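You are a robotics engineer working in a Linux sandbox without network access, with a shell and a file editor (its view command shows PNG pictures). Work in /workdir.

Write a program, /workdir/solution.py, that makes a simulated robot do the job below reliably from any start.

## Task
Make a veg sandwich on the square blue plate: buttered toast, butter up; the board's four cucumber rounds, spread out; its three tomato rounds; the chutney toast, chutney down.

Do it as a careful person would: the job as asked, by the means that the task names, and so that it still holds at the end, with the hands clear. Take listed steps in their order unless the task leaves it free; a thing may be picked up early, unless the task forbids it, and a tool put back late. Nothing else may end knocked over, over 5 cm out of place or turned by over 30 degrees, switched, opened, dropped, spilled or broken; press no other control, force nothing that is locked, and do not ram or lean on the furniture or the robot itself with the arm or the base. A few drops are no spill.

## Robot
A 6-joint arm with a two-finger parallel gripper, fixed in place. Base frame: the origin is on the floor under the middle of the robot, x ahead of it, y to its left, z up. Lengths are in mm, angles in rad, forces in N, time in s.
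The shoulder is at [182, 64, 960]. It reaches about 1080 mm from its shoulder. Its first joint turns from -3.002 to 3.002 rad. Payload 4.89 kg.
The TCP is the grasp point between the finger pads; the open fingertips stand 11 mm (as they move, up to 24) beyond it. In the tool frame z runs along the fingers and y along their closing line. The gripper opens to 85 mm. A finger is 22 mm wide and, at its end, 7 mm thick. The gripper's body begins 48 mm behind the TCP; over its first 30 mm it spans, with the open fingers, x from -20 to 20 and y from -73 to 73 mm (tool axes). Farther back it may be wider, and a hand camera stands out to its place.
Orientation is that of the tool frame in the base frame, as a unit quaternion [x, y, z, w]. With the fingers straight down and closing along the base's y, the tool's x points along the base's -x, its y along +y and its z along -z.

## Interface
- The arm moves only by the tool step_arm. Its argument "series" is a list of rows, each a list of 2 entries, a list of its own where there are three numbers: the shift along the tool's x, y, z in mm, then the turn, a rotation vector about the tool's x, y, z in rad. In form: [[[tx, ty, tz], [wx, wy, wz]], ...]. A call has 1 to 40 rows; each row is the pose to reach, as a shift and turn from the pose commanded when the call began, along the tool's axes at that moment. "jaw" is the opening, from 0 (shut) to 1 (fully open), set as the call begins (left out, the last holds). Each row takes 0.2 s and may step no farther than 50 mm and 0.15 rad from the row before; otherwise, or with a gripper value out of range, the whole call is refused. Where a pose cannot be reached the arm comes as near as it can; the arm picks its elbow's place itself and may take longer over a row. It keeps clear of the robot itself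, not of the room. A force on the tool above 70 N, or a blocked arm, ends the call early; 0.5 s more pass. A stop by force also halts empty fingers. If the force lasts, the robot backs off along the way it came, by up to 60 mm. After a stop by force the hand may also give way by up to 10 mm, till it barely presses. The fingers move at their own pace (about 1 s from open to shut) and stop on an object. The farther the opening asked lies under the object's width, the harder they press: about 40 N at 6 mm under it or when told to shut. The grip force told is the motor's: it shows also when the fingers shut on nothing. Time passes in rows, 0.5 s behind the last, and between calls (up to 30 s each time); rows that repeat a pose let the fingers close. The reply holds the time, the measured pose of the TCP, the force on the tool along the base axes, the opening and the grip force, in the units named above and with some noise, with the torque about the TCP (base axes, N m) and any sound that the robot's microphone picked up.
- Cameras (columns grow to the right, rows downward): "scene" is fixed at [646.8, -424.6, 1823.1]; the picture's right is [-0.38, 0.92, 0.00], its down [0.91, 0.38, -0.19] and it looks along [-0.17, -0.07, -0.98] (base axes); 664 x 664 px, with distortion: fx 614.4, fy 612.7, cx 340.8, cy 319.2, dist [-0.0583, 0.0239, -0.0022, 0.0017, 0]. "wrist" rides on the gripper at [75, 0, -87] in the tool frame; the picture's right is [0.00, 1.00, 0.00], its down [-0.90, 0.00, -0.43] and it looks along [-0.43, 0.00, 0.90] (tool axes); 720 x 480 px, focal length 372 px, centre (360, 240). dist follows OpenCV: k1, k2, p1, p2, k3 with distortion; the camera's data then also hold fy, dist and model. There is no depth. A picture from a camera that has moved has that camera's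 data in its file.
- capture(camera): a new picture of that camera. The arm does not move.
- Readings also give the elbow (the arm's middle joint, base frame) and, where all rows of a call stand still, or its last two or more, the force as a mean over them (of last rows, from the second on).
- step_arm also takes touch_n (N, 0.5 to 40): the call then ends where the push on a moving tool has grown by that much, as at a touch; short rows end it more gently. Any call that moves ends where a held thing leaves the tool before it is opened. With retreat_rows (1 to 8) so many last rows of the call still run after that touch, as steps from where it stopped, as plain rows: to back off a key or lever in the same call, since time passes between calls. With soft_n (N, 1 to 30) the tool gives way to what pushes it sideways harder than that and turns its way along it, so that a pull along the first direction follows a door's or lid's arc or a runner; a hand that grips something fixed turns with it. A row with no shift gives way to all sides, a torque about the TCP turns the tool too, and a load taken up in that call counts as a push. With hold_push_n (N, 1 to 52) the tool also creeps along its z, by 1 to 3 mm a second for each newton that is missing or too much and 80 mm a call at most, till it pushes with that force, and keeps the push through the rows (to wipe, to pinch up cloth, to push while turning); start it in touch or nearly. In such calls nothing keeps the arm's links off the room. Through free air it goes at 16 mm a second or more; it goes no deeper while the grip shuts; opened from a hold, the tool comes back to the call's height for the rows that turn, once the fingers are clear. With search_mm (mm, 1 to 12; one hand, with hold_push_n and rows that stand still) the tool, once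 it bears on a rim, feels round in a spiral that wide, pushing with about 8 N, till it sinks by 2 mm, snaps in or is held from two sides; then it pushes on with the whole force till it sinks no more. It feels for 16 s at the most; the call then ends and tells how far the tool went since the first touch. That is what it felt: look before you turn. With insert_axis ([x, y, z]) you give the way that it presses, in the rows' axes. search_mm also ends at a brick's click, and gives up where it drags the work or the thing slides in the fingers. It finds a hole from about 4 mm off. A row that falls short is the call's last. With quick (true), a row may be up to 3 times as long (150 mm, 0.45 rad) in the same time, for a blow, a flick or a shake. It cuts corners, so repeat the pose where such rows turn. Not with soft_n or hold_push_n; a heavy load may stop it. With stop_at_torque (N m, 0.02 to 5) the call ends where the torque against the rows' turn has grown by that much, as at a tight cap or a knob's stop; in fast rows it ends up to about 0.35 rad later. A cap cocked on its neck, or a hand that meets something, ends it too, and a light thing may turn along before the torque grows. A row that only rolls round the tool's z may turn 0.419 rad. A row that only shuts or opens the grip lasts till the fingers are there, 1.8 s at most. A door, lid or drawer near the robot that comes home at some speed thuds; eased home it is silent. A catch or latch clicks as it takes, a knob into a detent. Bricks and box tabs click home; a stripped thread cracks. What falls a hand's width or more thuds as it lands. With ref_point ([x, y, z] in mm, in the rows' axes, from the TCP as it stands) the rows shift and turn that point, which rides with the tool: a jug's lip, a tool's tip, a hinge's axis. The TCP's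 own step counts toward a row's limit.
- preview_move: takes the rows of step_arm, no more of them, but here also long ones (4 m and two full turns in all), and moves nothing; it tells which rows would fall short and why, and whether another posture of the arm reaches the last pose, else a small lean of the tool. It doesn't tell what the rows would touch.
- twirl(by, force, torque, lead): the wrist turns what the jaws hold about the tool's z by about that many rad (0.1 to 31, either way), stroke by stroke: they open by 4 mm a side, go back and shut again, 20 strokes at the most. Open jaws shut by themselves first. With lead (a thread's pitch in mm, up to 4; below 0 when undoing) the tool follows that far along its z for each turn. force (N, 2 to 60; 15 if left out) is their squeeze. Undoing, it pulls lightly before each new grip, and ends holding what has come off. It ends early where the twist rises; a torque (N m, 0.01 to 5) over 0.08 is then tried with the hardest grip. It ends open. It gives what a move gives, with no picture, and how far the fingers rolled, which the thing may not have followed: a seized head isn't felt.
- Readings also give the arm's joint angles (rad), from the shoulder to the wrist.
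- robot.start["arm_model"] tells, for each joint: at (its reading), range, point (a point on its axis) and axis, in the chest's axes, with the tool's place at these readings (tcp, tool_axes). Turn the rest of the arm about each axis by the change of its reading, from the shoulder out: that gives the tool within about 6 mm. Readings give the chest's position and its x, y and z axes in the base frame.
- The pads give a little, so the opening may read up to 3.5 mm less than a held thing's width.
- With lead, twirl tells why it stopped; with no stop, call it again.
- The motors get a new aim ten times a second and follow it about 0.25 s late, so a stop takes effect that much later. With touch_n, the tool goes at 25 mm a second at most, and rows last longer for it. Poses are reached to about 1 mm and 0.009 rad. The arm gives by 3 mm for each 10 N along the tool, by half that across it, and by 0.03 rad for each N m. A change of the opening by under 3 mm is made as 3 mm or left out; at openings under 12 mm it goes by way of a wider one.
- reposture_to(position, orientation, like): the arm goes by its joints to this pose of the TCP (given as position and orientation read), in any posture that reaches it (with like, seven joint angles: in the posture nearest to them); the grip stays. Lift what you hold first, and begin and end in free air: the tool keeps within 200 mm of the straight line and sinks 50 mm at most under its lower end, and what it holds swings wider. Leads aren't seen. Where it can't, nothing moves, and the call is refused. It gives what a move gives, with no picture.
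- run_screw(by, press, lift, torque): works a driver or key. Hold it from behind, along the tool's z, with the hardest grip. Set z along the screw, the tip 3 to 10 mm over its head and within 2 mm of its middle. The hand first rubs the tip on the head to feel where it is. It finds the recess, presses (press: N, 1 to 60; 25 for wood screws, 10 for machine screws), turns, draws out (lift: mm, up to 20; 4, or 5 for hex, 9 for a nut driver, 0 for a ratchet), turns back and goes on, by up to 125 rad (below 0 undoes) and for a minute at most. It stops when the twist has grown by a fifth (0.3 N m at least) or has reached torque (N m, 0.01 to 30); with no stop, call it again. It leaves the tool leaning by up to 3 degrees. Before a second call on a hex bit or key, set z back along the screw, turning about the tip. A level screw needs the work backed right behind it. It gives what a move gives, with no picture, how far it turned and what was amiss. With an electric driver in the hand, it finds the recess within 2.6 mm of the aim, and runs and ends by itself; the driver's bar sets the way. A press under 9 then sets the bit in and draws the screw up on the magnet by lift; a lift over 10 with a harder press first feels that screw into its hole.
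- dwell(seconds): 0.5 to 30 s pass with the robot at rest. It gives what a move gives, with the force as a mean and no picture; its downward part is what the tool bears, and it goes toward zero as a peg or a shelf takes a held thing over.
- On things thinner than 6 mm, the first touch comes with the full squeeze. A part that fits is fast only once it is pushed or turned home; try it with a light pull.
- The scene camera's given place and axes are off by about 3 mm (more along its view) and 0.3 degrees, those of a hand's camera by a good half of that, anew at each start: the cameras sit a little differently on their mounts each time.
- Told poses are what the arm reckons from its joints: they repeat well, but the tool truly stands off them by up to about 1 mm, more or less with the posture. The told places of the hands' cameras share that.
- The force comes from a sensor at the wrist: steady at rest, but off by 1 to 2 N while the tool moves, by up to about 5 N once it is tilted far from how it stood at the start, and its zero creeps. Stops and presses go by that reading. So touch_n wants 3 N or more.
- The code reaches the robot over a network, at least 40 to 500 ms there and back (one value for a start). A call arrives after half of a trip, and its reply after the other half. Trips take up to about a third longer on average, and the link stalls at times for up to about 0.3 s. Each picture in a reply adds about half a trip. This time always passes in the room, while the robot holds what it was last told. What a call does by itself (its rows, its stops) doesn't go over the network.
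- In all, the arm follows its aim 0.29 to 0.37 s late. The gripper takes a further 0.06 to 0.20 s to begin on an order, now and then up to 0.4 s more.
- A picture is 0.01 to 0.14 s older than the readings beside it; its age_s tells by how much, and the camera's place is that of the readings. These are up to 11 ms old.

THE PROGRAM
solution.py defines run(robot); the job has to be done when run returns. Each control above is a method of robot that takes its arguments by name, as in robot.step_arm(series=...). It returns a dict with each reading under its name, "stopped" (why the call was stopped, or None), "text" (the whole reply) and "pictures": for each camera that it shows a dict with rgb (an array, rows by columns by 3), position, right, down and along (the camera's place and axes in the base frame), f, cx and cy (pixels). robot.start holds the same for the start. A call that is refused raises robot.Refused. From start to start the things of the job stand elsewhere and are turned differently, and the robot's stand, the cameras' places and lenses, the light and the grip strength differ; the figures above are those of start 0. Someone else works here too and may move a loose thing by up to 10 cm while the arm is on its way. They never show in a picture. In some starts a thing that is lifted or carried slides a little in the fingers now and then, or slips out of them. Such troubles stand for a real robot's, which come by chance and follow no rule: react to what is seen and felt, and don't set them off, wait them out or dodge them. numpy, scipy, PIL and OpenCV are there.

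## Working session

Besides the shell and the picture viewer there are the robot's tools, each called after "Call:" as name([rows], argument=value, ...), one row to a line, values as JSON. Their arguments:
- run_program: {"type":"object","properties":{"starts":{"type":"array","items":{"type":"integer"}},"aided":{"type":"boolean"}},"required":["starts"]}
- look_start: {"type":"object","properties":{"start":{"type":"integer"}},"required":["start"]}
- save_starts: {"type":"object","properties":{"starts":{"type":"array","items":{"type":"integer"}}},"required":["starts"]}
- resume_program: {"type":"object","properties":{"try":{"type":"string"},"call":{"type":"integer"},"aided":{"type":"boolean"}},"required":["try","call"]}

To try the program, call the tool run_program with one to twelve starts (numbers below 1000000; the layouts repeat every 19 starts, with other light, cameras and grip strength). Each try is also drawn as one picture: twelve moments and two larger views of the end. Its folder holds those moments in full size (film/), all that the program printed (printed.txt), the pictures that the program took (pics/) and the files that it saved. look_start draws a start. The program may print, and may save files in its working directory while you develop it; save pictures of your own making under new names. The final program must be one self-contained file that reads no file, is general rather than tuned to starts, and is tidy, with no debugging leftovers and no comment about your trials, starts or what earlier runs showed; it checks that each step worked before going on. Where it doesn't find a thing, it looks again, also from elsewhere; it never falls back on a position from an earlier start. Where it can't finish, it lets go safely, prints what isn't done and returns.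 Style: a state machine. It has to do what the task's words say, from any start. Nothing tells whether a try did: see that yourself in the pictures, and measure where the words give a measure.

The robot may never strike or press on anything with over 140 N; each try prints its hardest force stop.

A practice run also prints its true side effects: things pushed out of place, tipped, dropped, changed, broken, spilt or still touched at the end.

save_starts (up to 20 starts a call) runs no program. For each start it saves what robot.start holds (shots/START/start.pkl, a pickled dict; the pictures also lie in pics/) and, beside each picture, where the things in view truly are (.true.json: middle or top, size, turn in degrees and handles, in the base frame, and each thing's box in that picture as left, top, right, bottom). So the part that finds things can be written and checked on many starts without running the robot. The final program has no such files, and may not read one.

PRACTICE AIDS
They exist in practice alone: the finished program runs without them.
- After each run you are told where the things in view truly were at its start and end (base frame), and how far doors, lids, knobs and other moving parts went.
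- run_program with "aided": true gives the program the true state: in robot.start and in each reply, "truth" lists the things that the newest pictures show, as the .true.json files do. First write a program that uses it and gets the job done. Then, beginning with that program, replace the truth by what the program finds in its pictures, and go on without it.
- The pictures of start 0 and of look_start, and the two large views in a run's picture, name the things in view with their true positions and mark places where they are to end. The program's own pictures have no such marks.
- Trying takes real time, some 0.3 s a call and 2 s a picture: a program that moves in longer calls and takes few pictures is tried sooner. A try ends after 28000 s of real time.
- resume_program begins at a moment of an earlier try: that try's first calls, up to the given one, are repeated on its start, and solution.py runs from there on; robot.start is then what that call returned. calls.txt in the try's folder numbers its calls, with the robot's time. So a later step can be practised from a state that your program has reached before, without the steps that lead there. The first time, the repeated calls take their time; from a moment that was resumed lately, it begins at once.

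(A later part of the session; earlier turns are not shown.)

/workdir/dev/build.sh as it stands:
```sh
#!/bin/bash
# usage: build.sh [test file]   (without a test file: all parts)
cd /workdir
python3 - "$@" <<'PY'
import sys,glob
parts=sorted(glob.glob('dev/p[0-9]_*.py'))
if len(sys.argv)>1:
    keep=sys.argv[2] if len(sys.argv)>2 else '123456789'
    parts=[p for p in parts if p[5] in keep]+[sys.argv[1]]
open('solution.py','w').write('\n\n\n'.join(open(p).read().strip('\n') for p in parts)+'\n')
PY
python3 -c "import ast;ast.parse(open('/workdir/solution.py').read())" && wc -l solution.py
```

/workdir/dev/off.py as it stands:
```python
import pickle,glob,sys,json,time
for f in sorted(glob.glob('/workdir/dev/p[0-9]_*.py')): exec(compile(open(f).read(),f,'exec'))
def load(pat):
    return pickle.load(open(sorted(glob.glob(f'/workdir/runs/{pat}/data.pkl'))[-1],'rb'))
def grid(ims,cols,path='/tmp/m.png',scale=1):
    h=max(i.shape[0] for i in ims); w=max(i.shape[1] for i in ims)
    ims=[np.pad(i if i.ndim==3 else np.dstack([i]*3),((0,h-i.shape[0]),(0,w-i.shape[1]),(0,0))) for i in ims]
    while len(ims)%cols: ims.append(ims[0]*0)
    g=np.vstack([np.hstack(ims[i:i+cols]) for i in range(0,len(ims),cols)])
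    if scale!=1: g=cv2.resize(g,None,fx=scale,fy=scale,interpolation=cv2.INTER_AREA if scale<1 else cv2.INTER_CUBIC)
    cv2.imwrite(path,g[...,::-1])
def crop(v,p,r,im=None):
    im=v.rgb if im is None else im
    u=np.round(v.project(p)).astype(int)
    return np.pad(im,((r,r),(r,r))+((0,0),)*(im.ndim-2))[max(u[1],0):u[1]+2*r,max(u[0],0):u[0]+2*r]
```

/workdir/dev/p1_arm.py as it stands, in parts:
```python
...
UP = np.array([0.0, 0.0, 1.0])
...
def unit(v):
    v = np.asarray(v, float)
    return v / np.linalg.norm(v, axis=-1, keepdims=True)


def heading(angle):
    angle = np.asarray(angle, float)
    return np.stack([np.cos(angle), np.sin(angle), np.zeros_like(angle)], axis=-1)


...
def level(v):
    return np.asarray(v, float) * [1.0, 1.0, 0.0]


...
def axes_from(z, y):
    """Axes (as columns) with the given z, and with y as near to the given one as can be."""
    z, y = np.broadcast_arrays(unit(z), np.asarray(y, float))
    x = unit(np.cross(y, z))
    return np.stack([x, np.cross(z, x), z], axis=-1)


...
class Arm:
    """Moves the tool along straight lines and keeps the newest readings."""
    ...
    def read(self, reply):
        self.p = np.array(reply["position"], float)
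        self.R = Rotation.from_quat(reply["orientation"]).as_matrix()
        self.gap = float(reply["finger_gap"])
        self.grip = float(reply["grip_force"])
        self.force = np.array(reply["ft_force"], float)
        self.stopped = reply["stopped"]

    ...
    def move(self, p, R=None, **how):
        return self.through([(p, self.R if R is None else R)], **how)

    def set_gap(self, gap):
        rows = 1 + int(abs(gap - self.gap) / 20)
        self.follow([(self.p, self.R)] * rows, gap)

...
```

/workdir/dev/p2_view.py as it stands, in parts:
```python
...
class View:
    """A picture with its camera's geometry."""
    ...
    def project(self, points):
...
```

Call:
run_program(starts=[12,22,34], aided=true)

```text
start 12: the program ran to its end; ended at 978 s after 681 calls; force stops 0; side effects: none; picture: runs/015_start12/film.png
truly, at the start (base frame, mm): buttered toast middle [166.0, -509.0, 816.0], turned -170.0 degrees; cucumber round middle [681.0, -413.0, 763.0], turned 137.0 degrees; cucumber round middle [588.0, -475.0, 775.0], turned -62.0 degrees; cucumber round middle [819.0, -456.0, 763.0], turned 168.0 degrees; cucumber round middle [285.0, -468.0, 769.0], turned -69.0 degrees; tomato round middle [744.0, -577.0, 776.0], turned 80.0 degrees; tomato round middle [645.0, -582.0, 776.0], turned -84.0 degrees; tomato round middle [565.0, -601.0, 776.0], turned -24.0 degrees; chutney toast middle [176.0, -564.0, 816.0], turned -170.0 degrees; square blue plate middle [363.0, -558.0, 764.0], turned 179.0 degrees; pale wooden board middle [645.0, -545.0, 766.0], turned 180.0 degrees; sugar pot middle [895.0, -490.0, 781.0], turned -180.0 degrees
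truly, at the end (base frame, mm): buttered toast middle [166.0, -509.0, 816.0], turned -170.0 degrees; cucumber round middle [588.0, -474.0, 775.0], turned -62.0 degrees; cucumber round middle [819.0, -456.0, 763.0], turned 168.0 degrees; cucumber round middle [285.0, -468.0, 769.0], turned -69.0 degrees; tomato round middle [746.0, -578.0, 776.0], turned 80.0 degrees; tomato round middle [649.0, -581.0, 776.0], turned -86.0 degrees; tomato round middle [564.0, -601.0, 776.0], turned -24.0 degrees; chutney toast middle [176.0, -564.0, 816.0], turned -170.0 degrees; square blue plate middle [363.0, -558.0, 764.0], turned 179.0 degrees; pale wooden board middle [645.0, -545.0, 766.0], turned 180.0 degrees; steel bowl of green chutney middle [650.0, -722.0, 782.0], turned 0.0 degrees; block of soft butter middle [489.0, -765.0, 777.0]; steel butter dish middle [490.0, -765.0, 767.0], turned 0.0 degrees; brass bowl middle [873.0, -600.0, 780.0], turned 180.0 degrees; bread slice middle [282.0, -788.0, 786.0]; bread slice middle [280.0, -791.0, 773.0]

start 22: the program ran to its end; ended at 588 s after 536 calls; force stops 0; side effects: none; picture: runs/015_start22/film.png
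truly, at the start (base frame, mm): buttered toast middle [118.0, -464.0, 816.0], turned 176.0 degrees; cucumber round middle [729.0, -430.0, 775.0], turned -128.0 degrees; cucumber round middle [542.0, -550.0, 775.0], turned 63.0 degrees; cucumber round middle [537.0, -431.0, 775.0], turned 10.0 degrees; cucumber round middle [446.0, -458.0, 774.0], turned 171.0 degrees; tomato round middle [642.0, -534.0, 776.0], turned 163.0 degrees; tomato round middle [418.0, -545.0, 764.0], turned 170.0 degrees; tomato round middle [736.0, -574.0, 776.0], turned 88.0 degrees; chutney toast middle [114.0, -520.0, 816.0], turned 176.0 degrees; square blue plate middle [296.0, -468.0, 764.0], turned 2.0 degrees; pale wooden board middle [595.0, -495.0, 766.0], turned 180.0 degrees
truly, at the end (base frame, mm): buttered toast middle [118.0, -464.0, 816.0], turned 176.0 degrees; cucumber round middle [728.0, -430.0, 775.0], turned -128.0 degrees; cucumber round middle [542.0, -550.0, 775.0], turned 65.0 degrees; cucumber round middle [539.0, -432.0, 775.0], turned 10.0 degrees; cucumber round middle [445.0, -458.0, 773.0], turned 171.0 degrees; tomato round middle [642.0, -533.0, 776.0], turned 163.0 degrees; tomato round middle [418.0, -545.0, 764.0], turned 170.0 degrees; tomato round middle [736.0, -574.0, 776.0], turned 88.0 degrees; chutney toast middle [114.0, -520.0, 816.0], turned 176.0 degrees; square blue plate middle [296.0, -468.0, 764.0], turned 2.0 degrees; pale wooden board middle [595.0, -495.0, 766.0], turned 180.0 degrees; steel bowl of green chutney middle [600.0, -672.0, 782.0], turned 0.0 degrees; brass bowl middle [823.0, -550.0, 780.0], turned 180.0 degrees; sugar pot middle [845.0, -440.0, 781.0], turned -180.0 degrees; small steel dip bowl middle [850.0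, -662.0, 778.0], turned 0.0 degrees; block of soft butter middle [439.0, -715.0, 777.0]

start 34: the program ran to its end; ended at 630 s after 452 calls; force stops 0; side effects: none; picture: runs/015_start34/film.png
truly, at the start (base frame, mm): buttered toast middle [153.0, -400.0, 816.0], turned -179.0 degrees; cucumber round middle [428.0, -507.0, 769.0], turned 45.0 degrees; cucumber round middle [544.0, -340.0, 763.0], turned 20.0 degrees; cucumber round middle [376.0, -360.0, 768.0], turned 6.0 degrees; cucumber round middle [462.0, -385.0, 775.0], turned -27.0 degrees; tomato round middle [739.0, -501.0, 776.0], turned 19.0 degrees; tomato round middle [641.0, -451.0, 776.0], turned 93.0 degrees; tomato round middle [660.0, -366.0, 776.0], turned 87.0 degrees; chutney toast middle [154.0, -456.0, 816.0], turned -179.0 degrees; square blue plate middle [340.0, -455.0, 764.0], turned 180.0 degrees; toast rack middle [154.0, -428.0, 784.0], turned -179.0 degrees; bread slice middle [232.0, -688.0, 786.0]; bread slice middle [230.0, -691.0, 773.0]; steel chutney spoon middle [79.0, -688.0, 766.0], turned 84.0 degrees; plate of spare bread middle [230.0, -690.0, 769.0], turned 40.0 degrees; block of soft butter middle [439.0, -665.0, 777.0]
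truly, at the end (base frame, mm): buttered toast middle [153.0, -400.0, 816.0], turned -179.0 degrees; cucumber round middle [428.0, -507.0, 769.0], turned 45.0 degrees; cucumber round middle [544.0, -340.0, 763.0], turned 20.0 degrees; cucumber round middle [376.0, -360.0, 768.0], turned 6.0 degrees; cucumber round middle [459.0, -383.0, 775.0], turned -29.0 degrees; tomato round middle [751.0, -504.0, 772.0], turned 13.0 degrees; tomato round middle [641.0, -450.0, 776.0], turned 94.0 degrees; tomato round middle [661.0, -367.0, 776.0], turned 85.0 degrees; chutney toast middle [154.0, -456.0, 816.0], turned -179.0 degrees; square blue plate middle [340.0, -455.0, 764.0], turned 180.0 degrees; pale wooden board middle [595.0, -445.0, 766.0], turned 180.0 degrees; sugar pot middle [845.0, -390.0, 781.0], turned -180.0 degrees; brass bowl middle [823.0, -500.0, 780.0], turned 180.0 degrees; steel bowl of green chutney middle [600.0, -622.0, 782.0], turned 0.0 degrees; small steel dip bowl middle [850.0, -612.0, 778.0], turned 0.0 degrees; block of soft butter middle [439.0, -665.0, 777.0]
```

```bash
cd /workdir && python3 -c "
import pickle,glob,numpy as np
for f in sorted(glob.glob('runs/015_*/pinch.pkl')):
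    print(f)
    for i,n,s,seq,r in pickle.load(open(f,'rb')):
        m=[x for x in seq if x[0]!='d']
        print(i,n[:3],s[:2],len(m),' '.join(f'{a}:{g}:{F}' for a,g,F in seq[-4:]),'|',r and (r['gap'],r['F'],r['stopped'],r['off'].tolist(),r['tilt']))
"
```

```text
runs/015_start12/pinch.pkl
0 cuc [41.0, 41.0] 12 40.55:40.6:0.3 40.3:41.0:0.2 40.05:41.0:0.7 d:41.0:0.1 | (41.0, 1.0, None, [1.0, 0.0, 1.0], 1)
0 cuc [41.0, 41.0] 11 40.62:41.0:0.0 40.37:41.0:0.1 40.12:40.6:0.9 d:40.6:0.8 | (40.6, 0.8, None, [1.0, 1.0, 0.0], 0)
0 cuc [41.0, 41.0] 11 40.71:41.3:0.0 40.46:41.3:0.1 40.21:40.6:0.4 d:40.6:1.4 | (40.6, 1.2, None, [0.0, 1.0, 1.0], 1)
0 cuc [41.0, 41.0] 10 40.98:41.3:0.1 40.73:41.3:0.1 40.48:40.6:0.4 d:40.6:0.7 | (40.6, 0.8, None, [0.0, 1.0, 0.0], 0)
0 cuc [41.0, 41.0] 12 40.47:41.0:0.3 40.22:41.0:0.2 39.97:40.6:1.1 d:40.6:1.4 | (40.6, 1.2, None, [-1.0, 1.0, 0.0], 0)
1 tom [43.0, 45.0] 15 42.85:43.3:0.0 42.6:43.3:0.0 42.35:42.5:0.5 d:42.5:1.1 | (42.5, 0.6, None, [0.0, -1.0, 1.0], 0)
1 tom [43.0, 45.0] 14 43.09:43.3:0.1 42.84:43.3:0.0 42.59:42.9:1.1 d:42.5:0.9 | (42.9, 0.7, None, [0.0, 0.0, 0.0], 0)
1 tom [43.0, 45.0] 13 43.16:43.7:0.1 42.91:43.7:0.0 42.66:42.5:0.8 d:42.5:0.6 | (42.5, 0.5, None, [0.0, -1.0, 0.0], 1)
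1 tom [43.0, 45.0] 16 42.39:42.5:0.0 42.14:42.9:0.1 41.89:42.1:0.9 d:42.1:0.6 | (42.1, 0.6, None, [1.0, -2.0, 0.0], 1)
1 tom [43.0, 45.0] 15 42.65:42.9:0.1 42.4:42.9:0.0 42.15:42.1:0.4 d:42.1:0.6 | (42.1, 0.9, None, [1.0, -2.0, 0.0], 1)
2 tom [44.0, 44.0] 15 42.77:42.9:0.0 42.52:42.9:0.1 42.27:42.5:1.3 d:42.5:0.7 | (42.5, 0.8, None, [0.0, 0.0, -1.0], 0)
2 tom [44.0, 44.0] 15 42.84:43.3:0.1 42.59:43.3:0.0 42.34:42.5:1.0 d:42.5:1.0 | (42.5, 0.9, None, [2.0, 0.0, -1.0], 1)
2 tom [44.0, 44.0] 13 43.14:43.7:0.0 42.89:43.7:0.3 42.64:42.9:1.1 d:42.9:1.4 | (42.9, 1.0, None, [0.0, 0.0, 0.0], 0)
2 tom [44.0, 44.0] 13 43.22:43.7:0.0 42.97:43.7:0.1 42.72:42.9:0.7 d:42.9:0.1 | (42.9, 0.9, None, [0.0, 0.0, -1.0], 0)
2 tom [44.0, 44.0] 12 43.52:43.7:0.0 43.27:43.7:0.1 43.02:42.9:0.9 d:42.9:0.5 | (42.9, 0.1, None, [2.0, 1.0, -45.0], 0)
3 tom [45.0, 43.0] 16 42.52:42.9:0.0 42.27:42.9:0.1 42.02:42.1:1.3 d:42.1:0.8 | (42.1, 0.9, None, [0.0, 1.0, 0.0], 0)
3 tom [45.0, 43.0] 14 42.86:42.9:0.0 42.61:42.9:0.0 42.36:42.5:0.4 d:42.5:1.0 | (42.5, 0.6, None, [-1.0, 1.0, -1.0], 0)
3 tom [45.0, 43.0] 15 42.8:43.3:0.0 42.55:43.3:0.1 42.3:42.5:0.5 d:42.5:0.6 | (42.5, 0.6, None, [0.0, 1.0, -1.0], 0)
3 tom [45.0, 43.0] 13 43.2:43.3:0.1 42.95:43.3:0.1 42.7:42.5:0.9 d:42.5:0.1 | (42.5, 1.0, None, [-1.0, 1.0, 0.0], 0)
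3 tom [45.0, 43.0] 17 42.25:42.5:0.1 42.0:42.9:0.1 41.75:42.1:1.2 d:42.1:1.3 | (42.1, 1.0, None, [-1.0, 1.0, 0.0], 0)
runs/015_start22/pinch.pkl
0 cuc [41.0, 41.0] 10 41.04:41.2:0.1 40.79:41.2:0.0 40.54:40.8:1.0 d:40.8:1.4 | (40.8, 0.5, None, [1.0, 0.0, 0.0], 0)
0 cuc [41.0, 41.0] 8 41.4:41.6:0.1 41.15:41.6:0.0 40.9:40.8:0.9 d:40.8:0.7 | (40.8, 0.4, None, [1.0, 0.0, 1.0], 0)
0 cuc [41.0, 41.0] 9 41.2:42.0:0.1 40.95:41.2:0.2 40.7:41.2:0.7 d:41.2:0.7 | (41.2, 0.2, None, [1.0, 0.0, 0.0], 0)
0 cuc [41.0, 41.0] 7 41.78:42.0:0.0 41.53:42.0:0.1 41.28:41.2:0.5 d:41.2:0.9 | (41.2, 0.6, None, [0.0, 0.0, 0.0], 1)
0 cuc [41.0, 41.0] 6 41.95:42.0:0.0 41.7:42.0:0.0 41.45:41.2:0.7 d:41.2:0.1 | (41.2, 0.3, None, [0.0, 0.0, 1.0], 0)
1 cuc [41.0, 41.0] 13 40.15:40.4:0.1 39.9:40.4:0.1 39.65:39.6:0.7 d:39.6:0.9 | (39.6, 0.6, None, [0.0, 0.0, 0.0], 1)
1 cuc [41.0, 41.0] 14 40.04:40.4:0.0 39.79:39.6:0.3 39.54:40.0:0.9 d:40.0:0.5 | (40.0, 0.3, None, [1.0, -1.0, -1.0], 0)
1 cuc [41.0, 41.0] 15 39.71:40.0:0.2 39.46:40.0:0.1 39.21:39.2:0.7 d:39.2:1.1 | (39.2, 1.3, None, [0.0, 1.0, -1.0], 1)
1 cuc [41.0, 41.0] 17 39.33:39.6:0.2 39.08:40.0:0.3 38.83:39.2:1.5 d:39.2:0.9 | (39.2, 1.4, None, [1.0, 0.0, 0.0], 1)
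1 cuc [41.0, 41.0] 14 39.87:40.0:0.0 39.62:40.0:0.1 39.37:39.6:1.0 d:39.6:0.8 | (39.6, 0.5, None, [1.0, 0.0, 0.0], 1)
2 cuc [40.0, 42.0] 10 41.07:41.2:0.0 40.82:41.2:0.1 40.57:40.4:0.5 d:40.4:0.3 | (40.4, 0.3, None, [2.0, -1.0, 1.0], 1)
2 cuc [40.0, 42.0] 13 40.27:40.4:0.0 40.02:40.4:0.1 39.77:40.0:1.8 d:40.0:1.2 | (40.0, 0.8, None, [1.0, 1.0, 1.0], 0)
2 cuc [40.0, 42.0] 12 40.49:40.8:0.1 40.24:40.8:0.1 39.99:40.0:0.6 d:40.0:0.5 | (40.0, 1.0, None, [1.0, -1.0, 0.0], 1)
2 cuc [40.0, 42.0] 11 40.8:40.8:0.0 40.55:40.8:0.0 40.3:40.0:1.0 d:40.0:0.4 | (40.0, 0.3, None, [2.0, -1.0, 0.0], 1)
2 cuc [40.0, 42.0] 10 40.88:41.2:0.1 40.63:41.2:0.0 40.38:40.4:0.7 d:40.4:0.8 | (40.4, 0.8, None, [3.0, -1.0, 0.0], 1)
3 tom [43.0, 45.0] 5 45.12:45.2:0.1 44.87:45.2:0.0 44.62:44.4:0.7 d:44.4:0.9 | (44.4, 1.3, None, [1.0, 0.0, 0.0], 0)
3 tom [43.0, 45.0] 5 45.29:45.6:0.0 45.04:45.6:0.1 44.79:44.8:0.7 d:44.8:0.5 | (44.8, 0.6, None, [0.0, 1.0, 0.0], 0)
3 tom [43.0, 45.0] 8 44.51:44.8:0.0 44.26:44.8:0.1 44.01:44.0:0.9 d:44.0:0.3 | (44.0, 1.0, None, [0.0, 1.0, -1.0], 0)
3 tom [43.0, 45.0] 7 44.64:44.8:0.1 44.39:44.8:0.1 44.14:44.4:0.4 d:44.4:1.1 | (44.4, 0.5, None, [-1.0, 0.0, 0.0], 1)
3 tom [43.0, 45.0] 6 45.04:45.2:0.1 44.79:45.2:0.1 44.54:44.4:0.8 d:44.4:0.5 | (44.4, 0.3, None, [0.0, 1.0, 0.0], 0)
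runs/015_start34/pinch.pkl
0 cuc [40.0, 42.0] 6 42.05:42.5:0.0 41.8:42.5:0.0 41.55:41.6:0.6 d:41.6:0.4 | (41.6, 0.6, None, [-1.0, -1.0, 1.0], 0)
0 cuc [40.0, 42.0] 8 d:41.6:0.1 41.12:41.6:0.0 40.87:41.2:1.5 d:41.2:1.8 | (41.2, 0.8, None, [0.0, -1.0, 0.0], 0)
0 cuc [40.0, 42.0] 7 41.8:41.9:0.1 41.55:41.9:0.1 41.3:41.6:0.7 d:41.6:0.4 | (41.6, 1.0, None, [-1.0, 0.0, 1.0], 0)
0 cuc [40.0, 42.0] 8 41.46:41.6:0.0 41.21:41.6:0.3 40.96:41.2:1.8 d:41.2:2.2 | (41.2, 1.6, None, [-1.0, 2.0, 1.0], 0)
0 cuc [40.0, 42.0] 6 41.92:41.9:0.1 41.67:41.9:0.1 41.42:41.6:0.4 d:41.6:1.0 | (41.6, 0.4, None, [-3.0, 3.0, 1.0], 0)
1 tom [43.0, 45.0] 6 45.01:45.2:0.2 44.76:45.2:0.0 44.51:44.8:0.9 d:44.5:0.4 | (44.8, 0.7, None, [0.0, 1.0, 0.0], 1)
1 tom [43.0, 45.0] 8 44.51:44.8:0.1 44.26:44.8:0.1 44.01:43.9:0.6 d:43.9:0.2 | (43.9, 1.0, None, [0.0, 0.0, 0.0], 1)
1 tom [43.0, 45.0] 3 45.73:46.1:0.3 45.48:46.1:0.2 45.23:44.8:0.4 d:44.8:0.6 | (44.8, 0.1, None, [12.0, -3.0, -49.0], 22)
2 tom [44.0, 44.0] 15 42.7:42.8:0.1 42.45:42.8:0.0 42.2:42.5:0.9 d:42.5:0.9 | (42.5, 0.5, None, [1.0, 0.0, 0.0], 0)
2 tom [44.0, 44.0] 14 42.85:43.2:0.0 42.6:43.2:0.0 42.35:42.5:0.7 d:42.5:0.4 | (42.5, 0.8, None, [0.0, 0.0, 0.0], 0)
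2 tom [44.0, 44.0] 14 42.6:42.8:0.4 d:42.8:0.0 42.35:42.8:0.9 d:42.8:0.8 | (42.8, 0.1, None, [-1.0, 1.0, 0.0], 1)
2 tom [44.0, 44.0] 13 43.18:43.6:0.1 42.93:42.8:0.1 42.68:42.8:0.4 d:42.8:0.8 | (42.8, 0.4, None, [-1.0, 2.0, -1.0], 0)
2 tom [44.0, 44.0] 15 42.64:42.8:0.0 42.39:42.8:0.0 42.14:42.5:1.1 d:42.5:1.2 | (42.5, 0.5, None, [-1.0, 2.0, 0.0], 1)
3 tom [45.0, 43.0] 6 45.03:45.2:0.0 44.78:45.2:0.0 44.53:44.5:0.4 d:44.5:0.6 | (44.5, 0.9, None, [0.0, 0.0, 0.0], 0)
3 tom [45.0, 43.0] 9 44.27:44.5:0.1 44.02:44.5:0.1 43.77:43.9:0.9 d:43.9:0.5 | (43.9, 1.2, None, [1.0, 0.0, 0.0], 1)
3 tom [45.0, 43.0] 10 44.04:43.9:0.3 43.79:44.5:0.2 43.54:43.6:0.6 d:43.9:0.7 | (43.6, 1.0, None, [0.0, 0.0, -1.0], 0)
3 tom [45.0, 43.0] 8 44.47:44.8:0.2 44.22:44.8:0.1 43.97:43.9:1.5 d:43.9:0.6 | (43.9, 0.5, None, [0.0, 0.0, -2.0], 1)
3 tom [45.0, 43.0] 7 44.77:44.8:0.0 44.52:44.8:0.1 44.27:44.5:1.4 d:44.5:0.2 | (44.5, 0.9, None, [0.0, 0.0, -1.0], 0)
```

```bash
cd /workdir
cat > dev/t_pinch2.py <<'EOF'
import pickle
def run(robot):
    arm=Arm(robot); log=[]
    T=robot.start['truth']; rng=np.random.default_rng(int(arm.p[0]))
    ts=[t for t in T if 'round' in t['name'] and t['tilt']==0 and t['centre'][2]>770 and np.linalg.norm(level(np.array(t['centre'])-arm.kin.base))<900]
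    for name in ('buttered toast','chutney toast'):
        t=[t for t in T if t['name']==name][0]; c=np.array(t['centre']); n=heading(np.radians(t['yaw'])-np.pi/2)
        R=axes_from(-UP,n if n[1]>0 else -n); p=c+UP*(52.5-20+24.3)
        arm.move(p+UP*70,R,gap=30); arm.move(p,R,touch=6); seq=[]
        if name[0]=='b':
            for a in np.arange(14,10.4,-0.25):
                arm.set_gap(a); seq.append((round(a,2),arm.gap,arm.grip)); arm.set_gap(a+5)
        for k in range(14):
            a=rng.uniform(10,11.5) if name[0]=='b' else rng.uniform(8.5,10)
            arm.set_gap(a); x=(round(a,2),arm.gap,arm.grip); arm.read(robot.dwell(seconds=0.5)); seq.append(x+(arm.grip,)); arm.set_gap(rng.choice([17,25]))
        print(name,seq); arm.set_gap(30); arm.move(p+UP*100,R)
    for i,t in enumerate(ts[:4]):
        c=np.array(t['centre']); y=unit(np.cross(UP,c-arm.kin.base)); w=np.mean(t['size'][:2])
        R=axes_from(-UP,y); p=c+UP*(-t['size'][2]/2+22.0+2.0)
        arm.move(p+UP*150,R,gap=w+9); arm.move(p+UP*6,R); arm.move(p,R)
        for rep in range(5):
            seq=[]; asked=w+1.6+rng.uniform(0,0.25); ok=False
            while asked>w-6:
                arm.set_gap(asked); fs=[arm.grip]; g=arm.gap
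                while 0.3<np.mean(fs) and len(fs)<5 and abs(np.mean(fs)-0.8)<0.6/np.sqrt(len(fs)):
                    arm.read(robot.dwell(seconds=0.5)); fs.append(arm.grip)
                seq.append((round(asked,2),g,round(np.mean(fs),2),len(fs)))
                if np.mean(fs)>0.8: ok=True; break
                arm.set_gap(asked+4.5); asked=asked-0.25 if np.mean(fs)>0.3 else min(asked-0.25,g-0.55)
            fs=[]
            for k in range(3): arm.read(robot.dwell(seconds=0.5)); fs.append(arm.grip)
            log.append((i,t['name'],t['size'],seq,np.mean(fs)))
            arm.set_gap(85); arm.set_gap(w+9+rng.uniform(0,1))
        arm.move(p+UP*80,R)
    pickle.dump(log,open('pinch.pkl','wb'))
EOF
sed -i 's/arm.set_gap(85); arm.set_gap(w+9+rng.uniform(0,1))/arm.set_gap(w+9+rng.uniform(0,1))/' dev/t_pinch2.py; dev/build.sh dev/t_pinch2.py 1
```

```text
241 solution.py
```

Call:
run_program(starts=[12,22], aided=true)

```text
start 12: the program ran to its end; ended at 982 s after 688 calls; force stops 0; side effects: sw chutney broken; picture: runs/016_start12/film.png
truly, at the start (base frame, mm): buttered toast middle [166.0, -509.0, 816.0], turned -170.0 degrees; cucumber round middle [681.0, -413.0, 763.0], turned 137.0 degrees; cucumber round middle [588.0, -475.0, 775.0], turned -62.0 degrees; cucumber round middle [819.0, -456.0, 763.0], turned 168.0 degrees; cucumber round middle [285.0, -468.0, 769.0], turned -69.0 degrees; tomato round middle [744.0, -577.0, 776.0], turned 80.0 degrees; tomato round middle [645.0, -582.0, 776.0], turned -84.0 degrees; tomato round middle [565.0, -601.0, 776.0], turned -24.0 degrees; chutney toast middle [176.0, -564.0, 816.0], turned -170.0 degrees; square blue plate middle [363.0, -558.0, 764.0], turned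 179.0 degrees; pale wooden board middle [645.0, -545.0, 766.0], turned 180.0 degrees; sugar pot middle [895.0, -490.0, 781.0], turned -180.0 degrees
truly, at the end (base frame, mm): buttered toast middle [166.0, -509.0, 816.0], turned -170.0 degrees; cucumber round middle [589.0, -474.0, 775.0], turned -62.0 degrees; cucumber round middle [819.0, -456.0, 763.0], turned 168.0 degrees; cucumber round middle [285.0, -468.0, 769.0], turned -69.0 degrees; tomato round middle [744.0, -577.0, 776.0], turned 80.0 degrees; tomato round middle [645.0, -582.0, 776.0], turned -85.0 degrees; tomato round middle [565.0, -600.0, 776.0], turned -25.0 degrees; chutney toast middle [176.0, -564.0, 816.0], turned -170.0 degrees; square blue plate middle [363.0, -558.0, 764.0], turned 179.0 degrees; pale wooden board middle [645.0, -545.0, 766.0], turned 180.0 degrees; steel bowl of green chutney middle [650.0, -722.0, 782.0], turned 0.0 degrees; block of soft butter middle [489.0, -765.0, 777.0]; steel butter dish middle [490.0, -765.0, 767.0], turned 0.0 degrees; brass bowl middle [873.0, -600.0, 780.0], turned 180.0 degrees; bread slice middle [282.0, -788.0, 786.0]; bread slice middle [280.0, -791.0, 773.0]
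buttered toast [(np.float64(14.0), 14.4, 0.0), (np.float64(13.75), 13.3, 0.0), (np.float64(13.5), 13.3, 0.1), (np.float64(13.25), 13.3, 0.0), (np.float64(13.0), 13.3, 0.2), (np.float64(12.75), 12.9, 1.2), (np.float64(12.5), 12.9, 0.7), (np.float64(12.25), 12.5, 1.4), (np.float64(12.0), 12.5, 0.8), (np.float64(11.75), 12.1, 1.9), (np.float64(11.5), 11.3, 5.3), (np.float64(11.25), 11.7, 3.0), (np.float64(11.0), 11.3, 5.2), (np.float64(10.75), 11.7, 2.8), (np.float64(10.5), 11.7, 3.0), (11.23, 10.5, 10.7, 8.8), (10.11, 10.9, 4.3, 4.6), (11.19, 10.5, 6.6, 6.2), (10.65, 10.5, 6.6, 6.8), (10.76, 10.5, 8.0, 7.7), (10.71, 10.1, 9.6, 8.7), (11.22, 12.1, 0.8, 0.9), (10.42, 10.5, 7.4, 7.4), (11.44, 12.1, 1.4, 0.8), (10.38, 11.3, 2.9, 3.0), (10.59, 10.1, 8.7, 8.9), (10.53, 9.8, 10.4, 11.0), (10.3, 10.9, 2.8, 2.4), (11.03, 11.7, 1.1, 1.5)]
chutney toast [(9.74, 11.3, 5.6, 5.6), (9.57, 11.3, 5.7, 5.7), (8.74, 12.9, 0.8, 0.1), (9.24, 9.4, 0.2, 0.1), (9.75, 10.5, 0.1, 0.0), (8.98, 9.0, 0.7, 1.1), (9.54, 9.8, 0.0, 0.0), (8.58, 9.8, 0.1, 0.0), (8.8, 9.4, 0.6, 0.5), (8.98, 9.0, 1.2, 1.1), (9.11, 9.8, 0.0, 0.2), (9.38, 9.4, 0.0, 0.1), (9.92, 10.5, 0.1, 0.0), (9.67, 9.4, 1.0, 1.1)]

start 22: the program ran to its end; ended at 616 s after 558 calls; force stops 0; side effects: sw buttered broken; sw chutney broken; picture: runs/016_start22/film.png
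truly, at the start (base frame, mm): buttered toast middle [118.0, -464.0, 816.0], turned 176.0 degrees; cucumber round middle [729.0, -430.0, 775.0], turned -128.0 degrees; cucumber round middle [542.0, -550.0, 775.0], turned 63.0 degrees; cucumber round middle [537.0, -431.0, 775.0], turned 10.0 degrees; cucumber round middle [446.0, -458.0, 774.0], turned 171.0 degrees; tomato round middle [642.0, -534.0, 776.0], turned 163.0 degrees; tomato round middle [418.0, -545.0, 764.0], turned 170.0 degrees; tomato round middle [736.0, -574.0, 776.0], turned 88.0 degrees; chutney toast middle [114.0, -520.0, 816.0], turned 176.0 degrees; square blue plate middle [296.0, -468.0, 764.0], turned 2.0 degrees; pale wooden board middle [595.0, -495.0, 766.0], turned 180.0 degrees
truly, at the end (base frame, mm): buttered toast middle [118.0, -465.0, 816.0], turned 176.0 degrees; cucumber round middle [729.0, -430.0, 775.0], turned -128.0 degrees; cucumber round middle [543.0, -550.0, 775.0], turned 63.0 degrees; cucumber round middle [537.0, -430.0, 775.0], turned 10.0 degrees; cucumber round middle [444.0, -458.0, 773.0], turned 172.0 degrees; tomato round middle [642.0, -534.0, 776.0], turned 164.0 degrees; tomato round middle [418.0, -545.0, 764.0], turned 170.0 degrees; tomato round middle [736.0, -574.0, 776.0], turned 88.0 degrees; chutney toast middle [114.0, -520.0, 816.0], turned 176.0 degrees; square blue plate middle [296.0, -468.0, 764.0], turned 2.0 degrees; pale wooden board middle [595.0, -495.0, 766.0], turned 180.0 degrees; steel bowl of green chutney middle [600.0, -672.0, 782.0], turned 0.0 degrees; brass bowl middle [823.0, -550.0, 780.0], turned 180.0 degrees; sugar pot middle [845.0, -440.0, 781.0], turned -180.0 degrees; small steel dip bowl middle [850.0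, -662.0, 778.0], turned 0.0 degrees; block of soft butter middle [439.0, -715.0, 777.0]
buttered toast [(np.float64(14.0), 14.0, 0.0), (np.float64(13.75), 14.0, 0.0), (np.float64(13.5), 14.0, 0.0), (np.float64(13.25), 13.2, 0.0), (np.float64(13.0), 13.2, 0.0), (np.float64(12.75), 13.2, 0.0), (np.float64(12.5), 12.4, 1.0), (np.float64(12.25), 12.8, 0.7), (np.float64(12.0), 12.0, 1.6), (np.float64(11.75), 11.2, 5.3), (np.float64(11.5), 11.2, 5.1), (np.float64(11.25), 11.6, 2.6), (np.float64(11.0), 11.6, 3.3), (np.float64(10.75), 11.6, 3.7), (np.float64(10.5), 11.6, 4.0), (11.15, 11.6, 0.2, 0.1), (10.3, 10.4, 0.1, 0.2), (10.74, 10.4, 0.0, 0.2), (11.33, 11.6, 0.1, 0.1), (11.1, 11.6, 0.0, 0.0), (10.61, 10.4, 0.1, 0.0), (10.72, 10.4, 0.0, 0.0), (10.07, 9.6, 0.9, 1.0), (11.12, 11.2, 0.0, 0.2), (10.65, 10.4, 0.1, 0.0), (10.32, 10.4, 0.0, 0.2), (10.73, 10.4, 0.0, 0.1), (10.1, 10.4, 0.0, 0.1), (11.32, 11.2, 0.2, 0.2)]
chutney toast [(9.84, 10.8, 9.3, 9.5), (8.63, 10.8, 7.8, 8.0), (9.32, 10.8, 7.1, 7.4), (9.7, 10.8, 6.8, 6.7), (9.39, 10.8, 6.1, 6.1), (9.46, 11.2, 5.9, 5.8), (8.62, 9.2, 5.9, 4.7), (9.66, 10.0, 0.5, 0.8), (8.87, 11.2, 1.1, 0.6), (9.67, 10.0, 0.0, 0.0), (8.77, 8.4, 0.1, 0.1), (9.63, 8.8, 0.0, 0.1), (9.98, 9.6, 0.2, 0.2), (9.21, 9.6, 0.1, 0.0)]
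```

```bash
cd /workdir && cat runs/016_*/printed.txt | sed 's/np.float64//g' && python3 -c "
import pickle,glob,numpy as np
for f in sorted(glob.glob('runs/016_*/pinch.pkl')):
    print(f)
    for i,n,s,seq,r in pickle.load(open(f,'rb')):
        print(i,n[:3],len(seq),' '.join(f'{a}:{g}:{F}/{k}' for a,g,F,k in seq[-3:]),'| %.2f'%r)
"
```

```text
buttered toast [((14.0), 14.4, 0.0), ((13.75), 13.3, 0.0), ((13.5), 13.3, 0.1), ((13.25), 13.3, 0.0), ((13.0), 13.3, 0.2), ((12.75), 12.9, 1.2), ((12.5), 12.9, 0.7), ((12.25), 12.5, 1.4), ((12.0), 12.5, 0.8), ((11.75), 12.1, 1.9), ((11.5), 11.3, 5.3), ((11.25), 11.7, 3.0), ((11.0), 11.3, 5.2), ((10.75), 11.7, 2.8), ((10.5), 11.7, 3.0), (11.23, 10.5, 10.7, 8.8), (10.11, 10.9, 4.3, 4.6), (11.19, 10.5, 6.6, 6.2), (10.65, 10.5, 6.6, 6.8), (10.76, 10.5, 8.0, 7.7), (10.71, 10.1, 9.6, 8.7), (11.22, 12.1, 0.8, 0.9), (10.42, 10.5, 7.4, 7.4), (11.44, 12.1, 1.4, 0.8), (10.38, 11.3, 2.9, 3.0), (10.59, 10.1, 8.7, 8.9), (10.53, 9.8, 10.4, 11.0), (10.3, 10.9, 2.8, 2.4), (11.03, 11.7, 1.1, 1.5)]
chutney toast [(9.74, 11.3, 5.6, 5.6), (9.57, 11.3, 5.7, 5.7), (8.74, 12.9, 0.8, 0.1), (9.24, 9.4, 0.2, 0.1), (9.75, 10.5, 0.1, 0.0), (8.98, 9.0, 0.7, 1.1), (9.54, 9.8, 0.0, 0.0), (8.58, 9.8, 0.1, 0.0), (8.8, 9.4, 0.6, 0.5), (8.98, 9.0, 1.2, 1.1), (9.11, 9.8, 0.0, 0.2), (9.38, 9.4, 0.0, 0.1), (9.92, 10.5, 0.1, 0.0), (9.67, 9.4, 1.0, 1.1)]
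buttered toast [((14.0), 14.0, 0.0), ((13.75), 14.0, 0.0), ((13.5), 14.0, 0.0), ((13.25), 13.2, 0.0), ((13.0), 13.2, 0.0), ((12.75), 13.2, 0.0), ((12.5), 12.4, 1.0), ((12.25), 12.8, 0.7), ((12.0), 12.0, 1.6), ((11.75), 11.2, 5.3), ((11.5), 11.2, 5.1), ((11.25), 11.6, 2.6), ((11.0), 11.6, 3.3), ((10.75), 11.6, 3.7), ((10.5), 11.6, 4.0), (11.15, 11.6, 0.2, 0.1), (10.3, 10.4, 0.1, 0.2), (10.74, 10.4, 0.0, 0.2), (11.33, 11.6, 0.1, 0.1), (11.1, 11.6, 0.0, 0.0), (10.61, 10.4, 0.1, 0.0), (10.72, 10.4, 0.0, 0.0), (10.07, 9.6, 0.9, 1.0), (11.12, 11.2, 0.0, 0.2), (10.65, 10.4, 0.1, 0.0), (10.32, 10.4, 0.0, 0.2), (10.73, 10.4, 0.0, 0.1), (10.1, 10.4, 0.0, 0.1), (11.32, 11.2, 0.2, 0.2)]
chutney toast [(9.84, 10.8, 9.3, 9.5), (8.63, 10.8, 7.8, 8.0), (9.32, 10.8, 7.1, 7.4), (9.7, 10.8, 6.8, 6.7), (9.39, 10.8, 6.1, 6.1), (9.46, 11.2, 5.9, 5.8), (8.62, 9.2, 5.9, 4.7), (9.66, 10.0, 0.5, 0.8), (8.87, 11.2, 1.1, 0.6), (9.67, 10.0, 0.0, 0.0), (8.77, 8.4, 0.1, 0.1), (9.63, 8.8, 0.0, 0.1), (9.98, 9.6, 0.2, 0.2), (9.21, 9.6, 0.1, 0.0)]
runs/016_start12/pinch.pkl
0 cuc 7 40.75:41.3:0.0/1 40.5:41.3:0.1/1 40.25:40.6:1.1/4 | 1.13
0 cuc 10 40.25:41.0:0.1/1 40.0:41.0:0.3/1 39.75:40.2:1.6/1 | 1.33
0 cuc 6 41.3:41.0:0.0/1 40.45:41.0:0.0/1 40.2:40.6:0.96/5 | 1.10
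0 cuc 10 40.25:41.0:0.27/3 40.0:41.0:0.35/2 39.75:40.2:1.25/2 | 1.53
0 cuc 6 41.3:41.0:0.0/1 40.45:41.0:0.1/1 40.2:40.6:1.08/5 | 0.93
1 tom 9 42.5:42.5:0.3/1 41.95:42.9:0.6/5 41.7:42.1:0.84/5 | 0.83
1 tom 8 42.9:42.9:0.1/1 42.35:42.9:0.1/1 42.1:42.1:0.88/5 | 0.93
1 tom 9 43.3:42.9:0.0/1 42.35:42.5:0.5/4 42.1:42.5:0.86/5 | 1.07
1 tom 6 43.7:43.3:0.1/1 42.75:43.3:0.2/1 42.5:42.9:1.0/5 | 0.77
1 tom 11 42.35:42.5:0.0/1 41.95:42.9:0.1/1 41.7:42.1:0.86/5 | 0.50
2 tom 12 42.35:42.9:0.1/1 42.1:42.1:0.78/5 41.85:42.5:1.12/4 | 0.90
2 tom 9 43.45:43.3:0.1/1 42.75:43.3:0.0/1 42.5:42.5:1.0/5 | 0.70
2 tom 11 42.4:42.9:0.3/1 42.15:42.9:0.3/1 41.9:42.1:0.94/5 | 0.87
2 tom 9 43.3:42.9:0.0/1 42.35:42.5:0.74/5 42.1:42.5:1.04/5 | 0.97
2 tom 6 43.95:44.5:0.1/1 43.7:43.3:0.1/1 42.75:42.9:1.1/4 | 0.93
3 tom 10 42.9:42.9:0.0/1 42.35:42.9:0.0/1 42.1:42.1:1.25/2 | 0.77
3 tom 11 42.1:42.5:0.3/1 41.85:42.5:0.72/5 41.6:41.7:1.08/5 | 1.23
3 tom 10 42.35:42.9:0.3/3 42.1:42.9:0.0/1 41.85:42.1:1.02/5 | 1.00
3 tom 12 42.1:42.1:0.8/5 41.85:42.5:0.76/5 41.6:41.7:1.3/2 | 1.00
3 tom 14 41.65:42.1:0.62/5 41.4:42.5:0.66/5 41.15:41.7:1.17/3 | 1.03
runs/016_start22/pinch.pkl
0 cuc 5 41.6:41.6:0.1/1 41.05:41.6:0.1/1 40.8:40.8:1.25/2 | 1.03
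0 cuc 7 40.8:41.2:0.76/5 40.55:41.2:0.43/3 40.3:40.8:1.7/1 | 1.43
0 cuc 4 41.85:41.6:0.0/1 41.05:41.6:0.1/1 40.8:40.8:0.82/5 | 0.90
0 cuc 7 40.8:41.2:0.6/5 40.55:41.2:0.43/3 40.3:40.8:1.23/3 | 1.07
0 cuc 6 40.8:40.8:0.78/5 40.55:41.2:0.1/1 40.3:40.8:1.6/2 | 1.67
1 cuc 9 39.6:39.6:0.72/5 39.35:39.6:0.4/3 39.1:39.2:1.75/2 | 1.50
1 cuc 6 40.65:41.2:0.2/1 40.4:40.0:0.0/1 39.45:39.6:1.23/3 | 1.00
1 cuc 9 39.6:39.6:0.5/5 39.35:39.6:0.2/1 39.05:39.2:1.5/1 | 1.73
1 cuc 6 40.65:41.2:0.0/1 40.4:40.0:0.1/1 39.45:39.6:1.55/2 | 0.83
1 cuc 10 39.6:39.6:0.1/1 39.05:40.0:0.46/5 38.8:39.2:1.55/2 | 1.43
2 cuc 6 41.45:41.2:0.1/1 40.65:41.2:0.0/1 40.4:40.4:0.84/5 | 0.67
2 cuc 6 40.65:40.4:0.2/1 39.85:40.4:0.0/1 39.6:40.0:1.7/1 | 1.23
2 cuc 6 41.05:40.8:0.0/1 40.25:40.8:0.0/1 40.0:40.0:0.8/5 | 0.93
2 cuc 8 40.0:40.4:0.64/5 39.75:40.4:0.1/1 39.5:40.0:1.17/3 | 1.13
2 cuc 8 40.0:40.0:0.72/5 39.75:40.0:0.25/2 39.45:39.6:1.7/1 | 1.73
3 tom 5 44.8:44.8:0.2/1 44.25:44.8:0.0/1 44.0:44.0:1.2/5 | 0.90
3 tom 4 45.45:46.0:0.0/1 45.2:44.8:0.1/1 44.25:44.4:0.98/5 | 1.00
3 tom 4 45.45:45.2:0.0/1 44.65:45.2:0.2/1 44.4:44.4:0.82/5 | 0.63
3 tom 5 44.4:44.8:0.2/1 44.15:44.8:0.0/1 43.9:44.0:0.84/5 | 1.00
3 tom 6 44.25:44.4:0.78/5 44.0:44.4:0.68/5 43.75:43.6:1.0/5 | 0.67
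```

```bash
cd /workdir
python3 -c "
exec(open('dev/off.py').read())
D=load('005_start22'); print([d['tag'] for d in D])
grid([D[i]['pic']['rgb'] for i in (0,1,3,5,7,9)],2)
"
```

```text
['rack_top', 'rack_front', 'rack_back', 'plate', 'plate2', 'tomato round', 'tomato round', 'cucumber round', 'cucumber round', 'cucumber round', 'cucumber round', 'cucumber round', 'cucumber round', 'tomato round', 'tomato round', 'cucumber round', 'cucumber round', 'tomato round', 'tomato round', 'held', 'held', 'scene']
```

View /tmp/m.png

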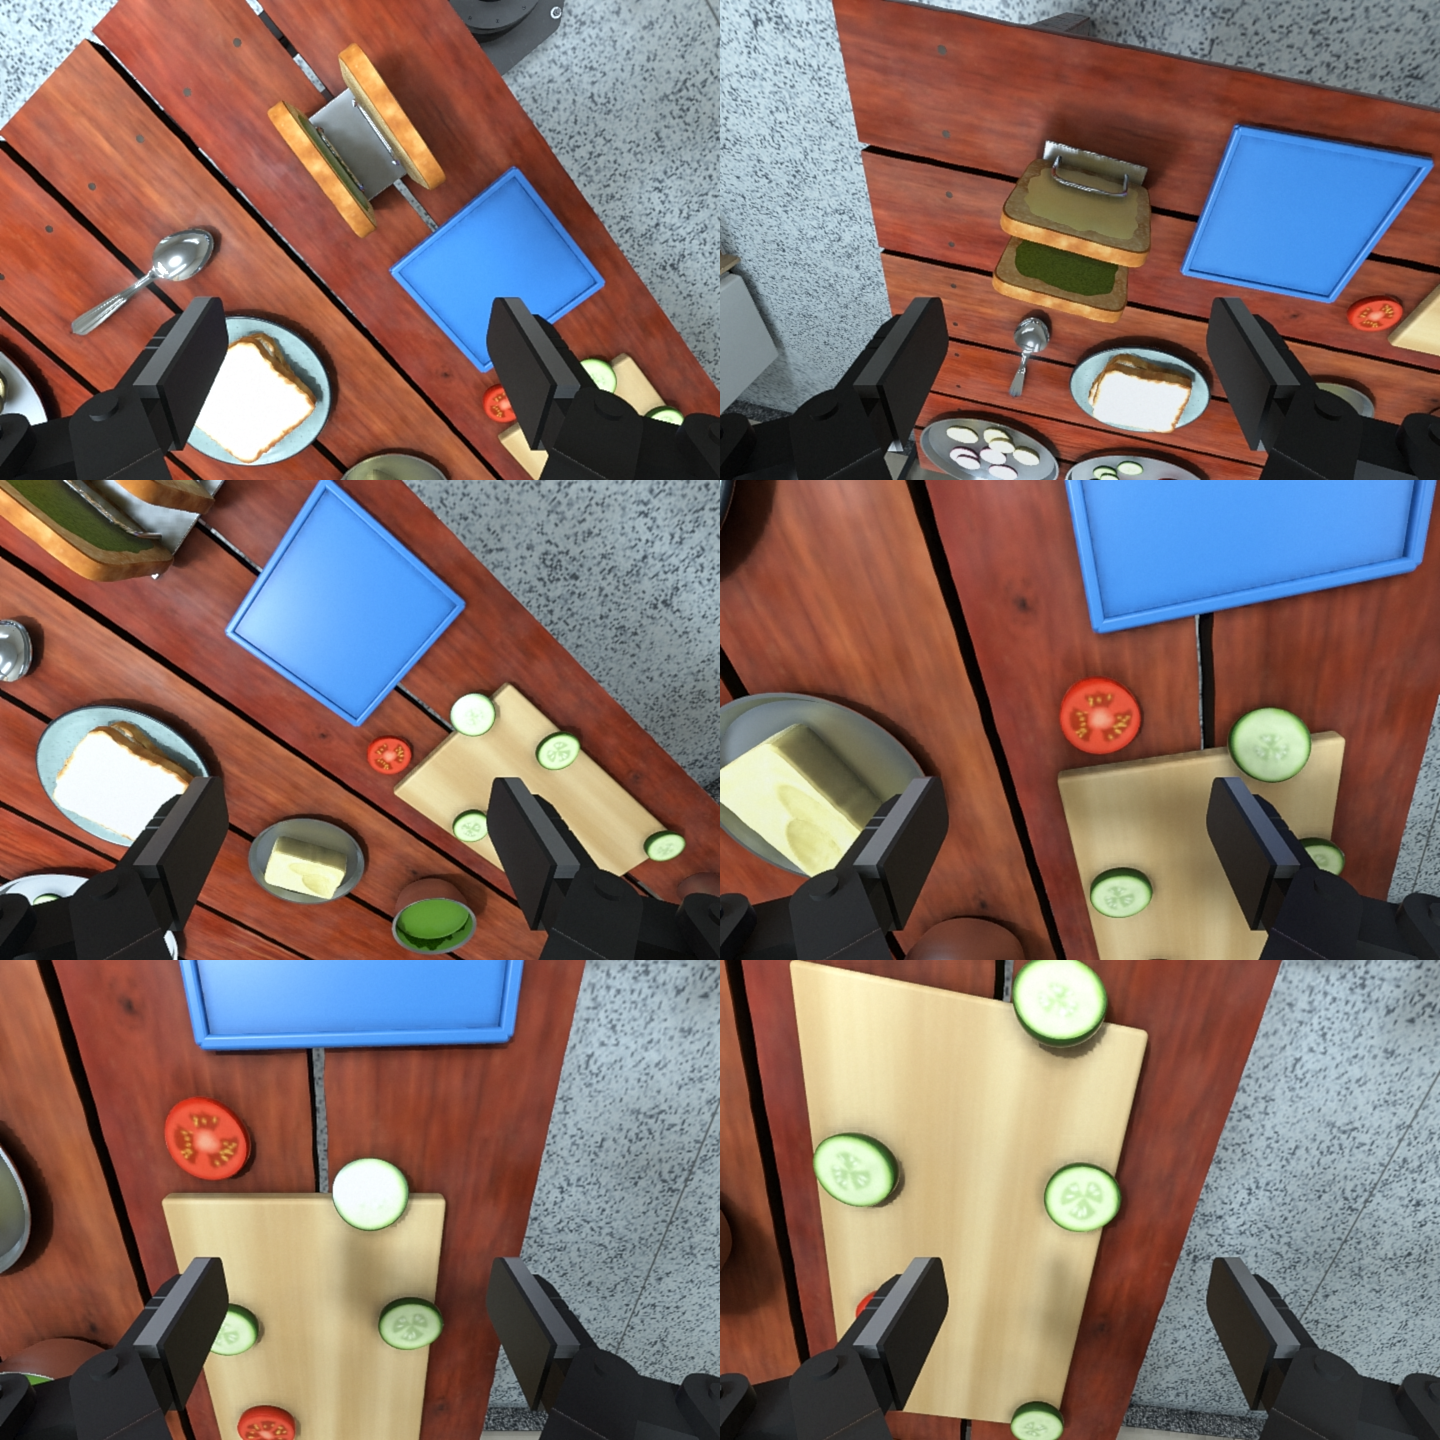

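```bash
cd /workdir && cat >> dev/off.py <<'EOF'
def shot(n):
    s=pickle.load(open(f'/workdir/shots/{n}/start.pkl','rb'))
    T=json.load(open(f'/workdir/shots/{n}/pics/000_scene.true.json'))
    return s,(T if isinstance(T,list) else T['things'])
EOF
python3 -c "
exec(open('dev/off.py').read())
ims=[]
for n in range(19):
    s,T=shot(n); v=View(s['pictures']['scene'])
    b=[t for t in T if t['name']=='pale wooden board']
    c=np.array(b[0]['centre']) if b else np.array([600,-500,766.])
    sg=1 if n!=13 else -1
    X,Y=np.meshgrid(np.arange(-640,330,1.5),np.arange(170,-330,-1.5))
    P=np.stack([c[0]+sg*X,c[1]+sg*Y,np.full(X.shape,770.)],-1); u=v.project(P).astype(np.float32)
    im=cv2.remap(v.rgb,u[...,0],u[...,1],cv2.INTER_CUBIC); cv2.putText(im,str(n),(5,25),0,0.8,(255,255,0),2); ims.append(im)
grid(ims[:15],3)
"
```

```text
(no output)
```

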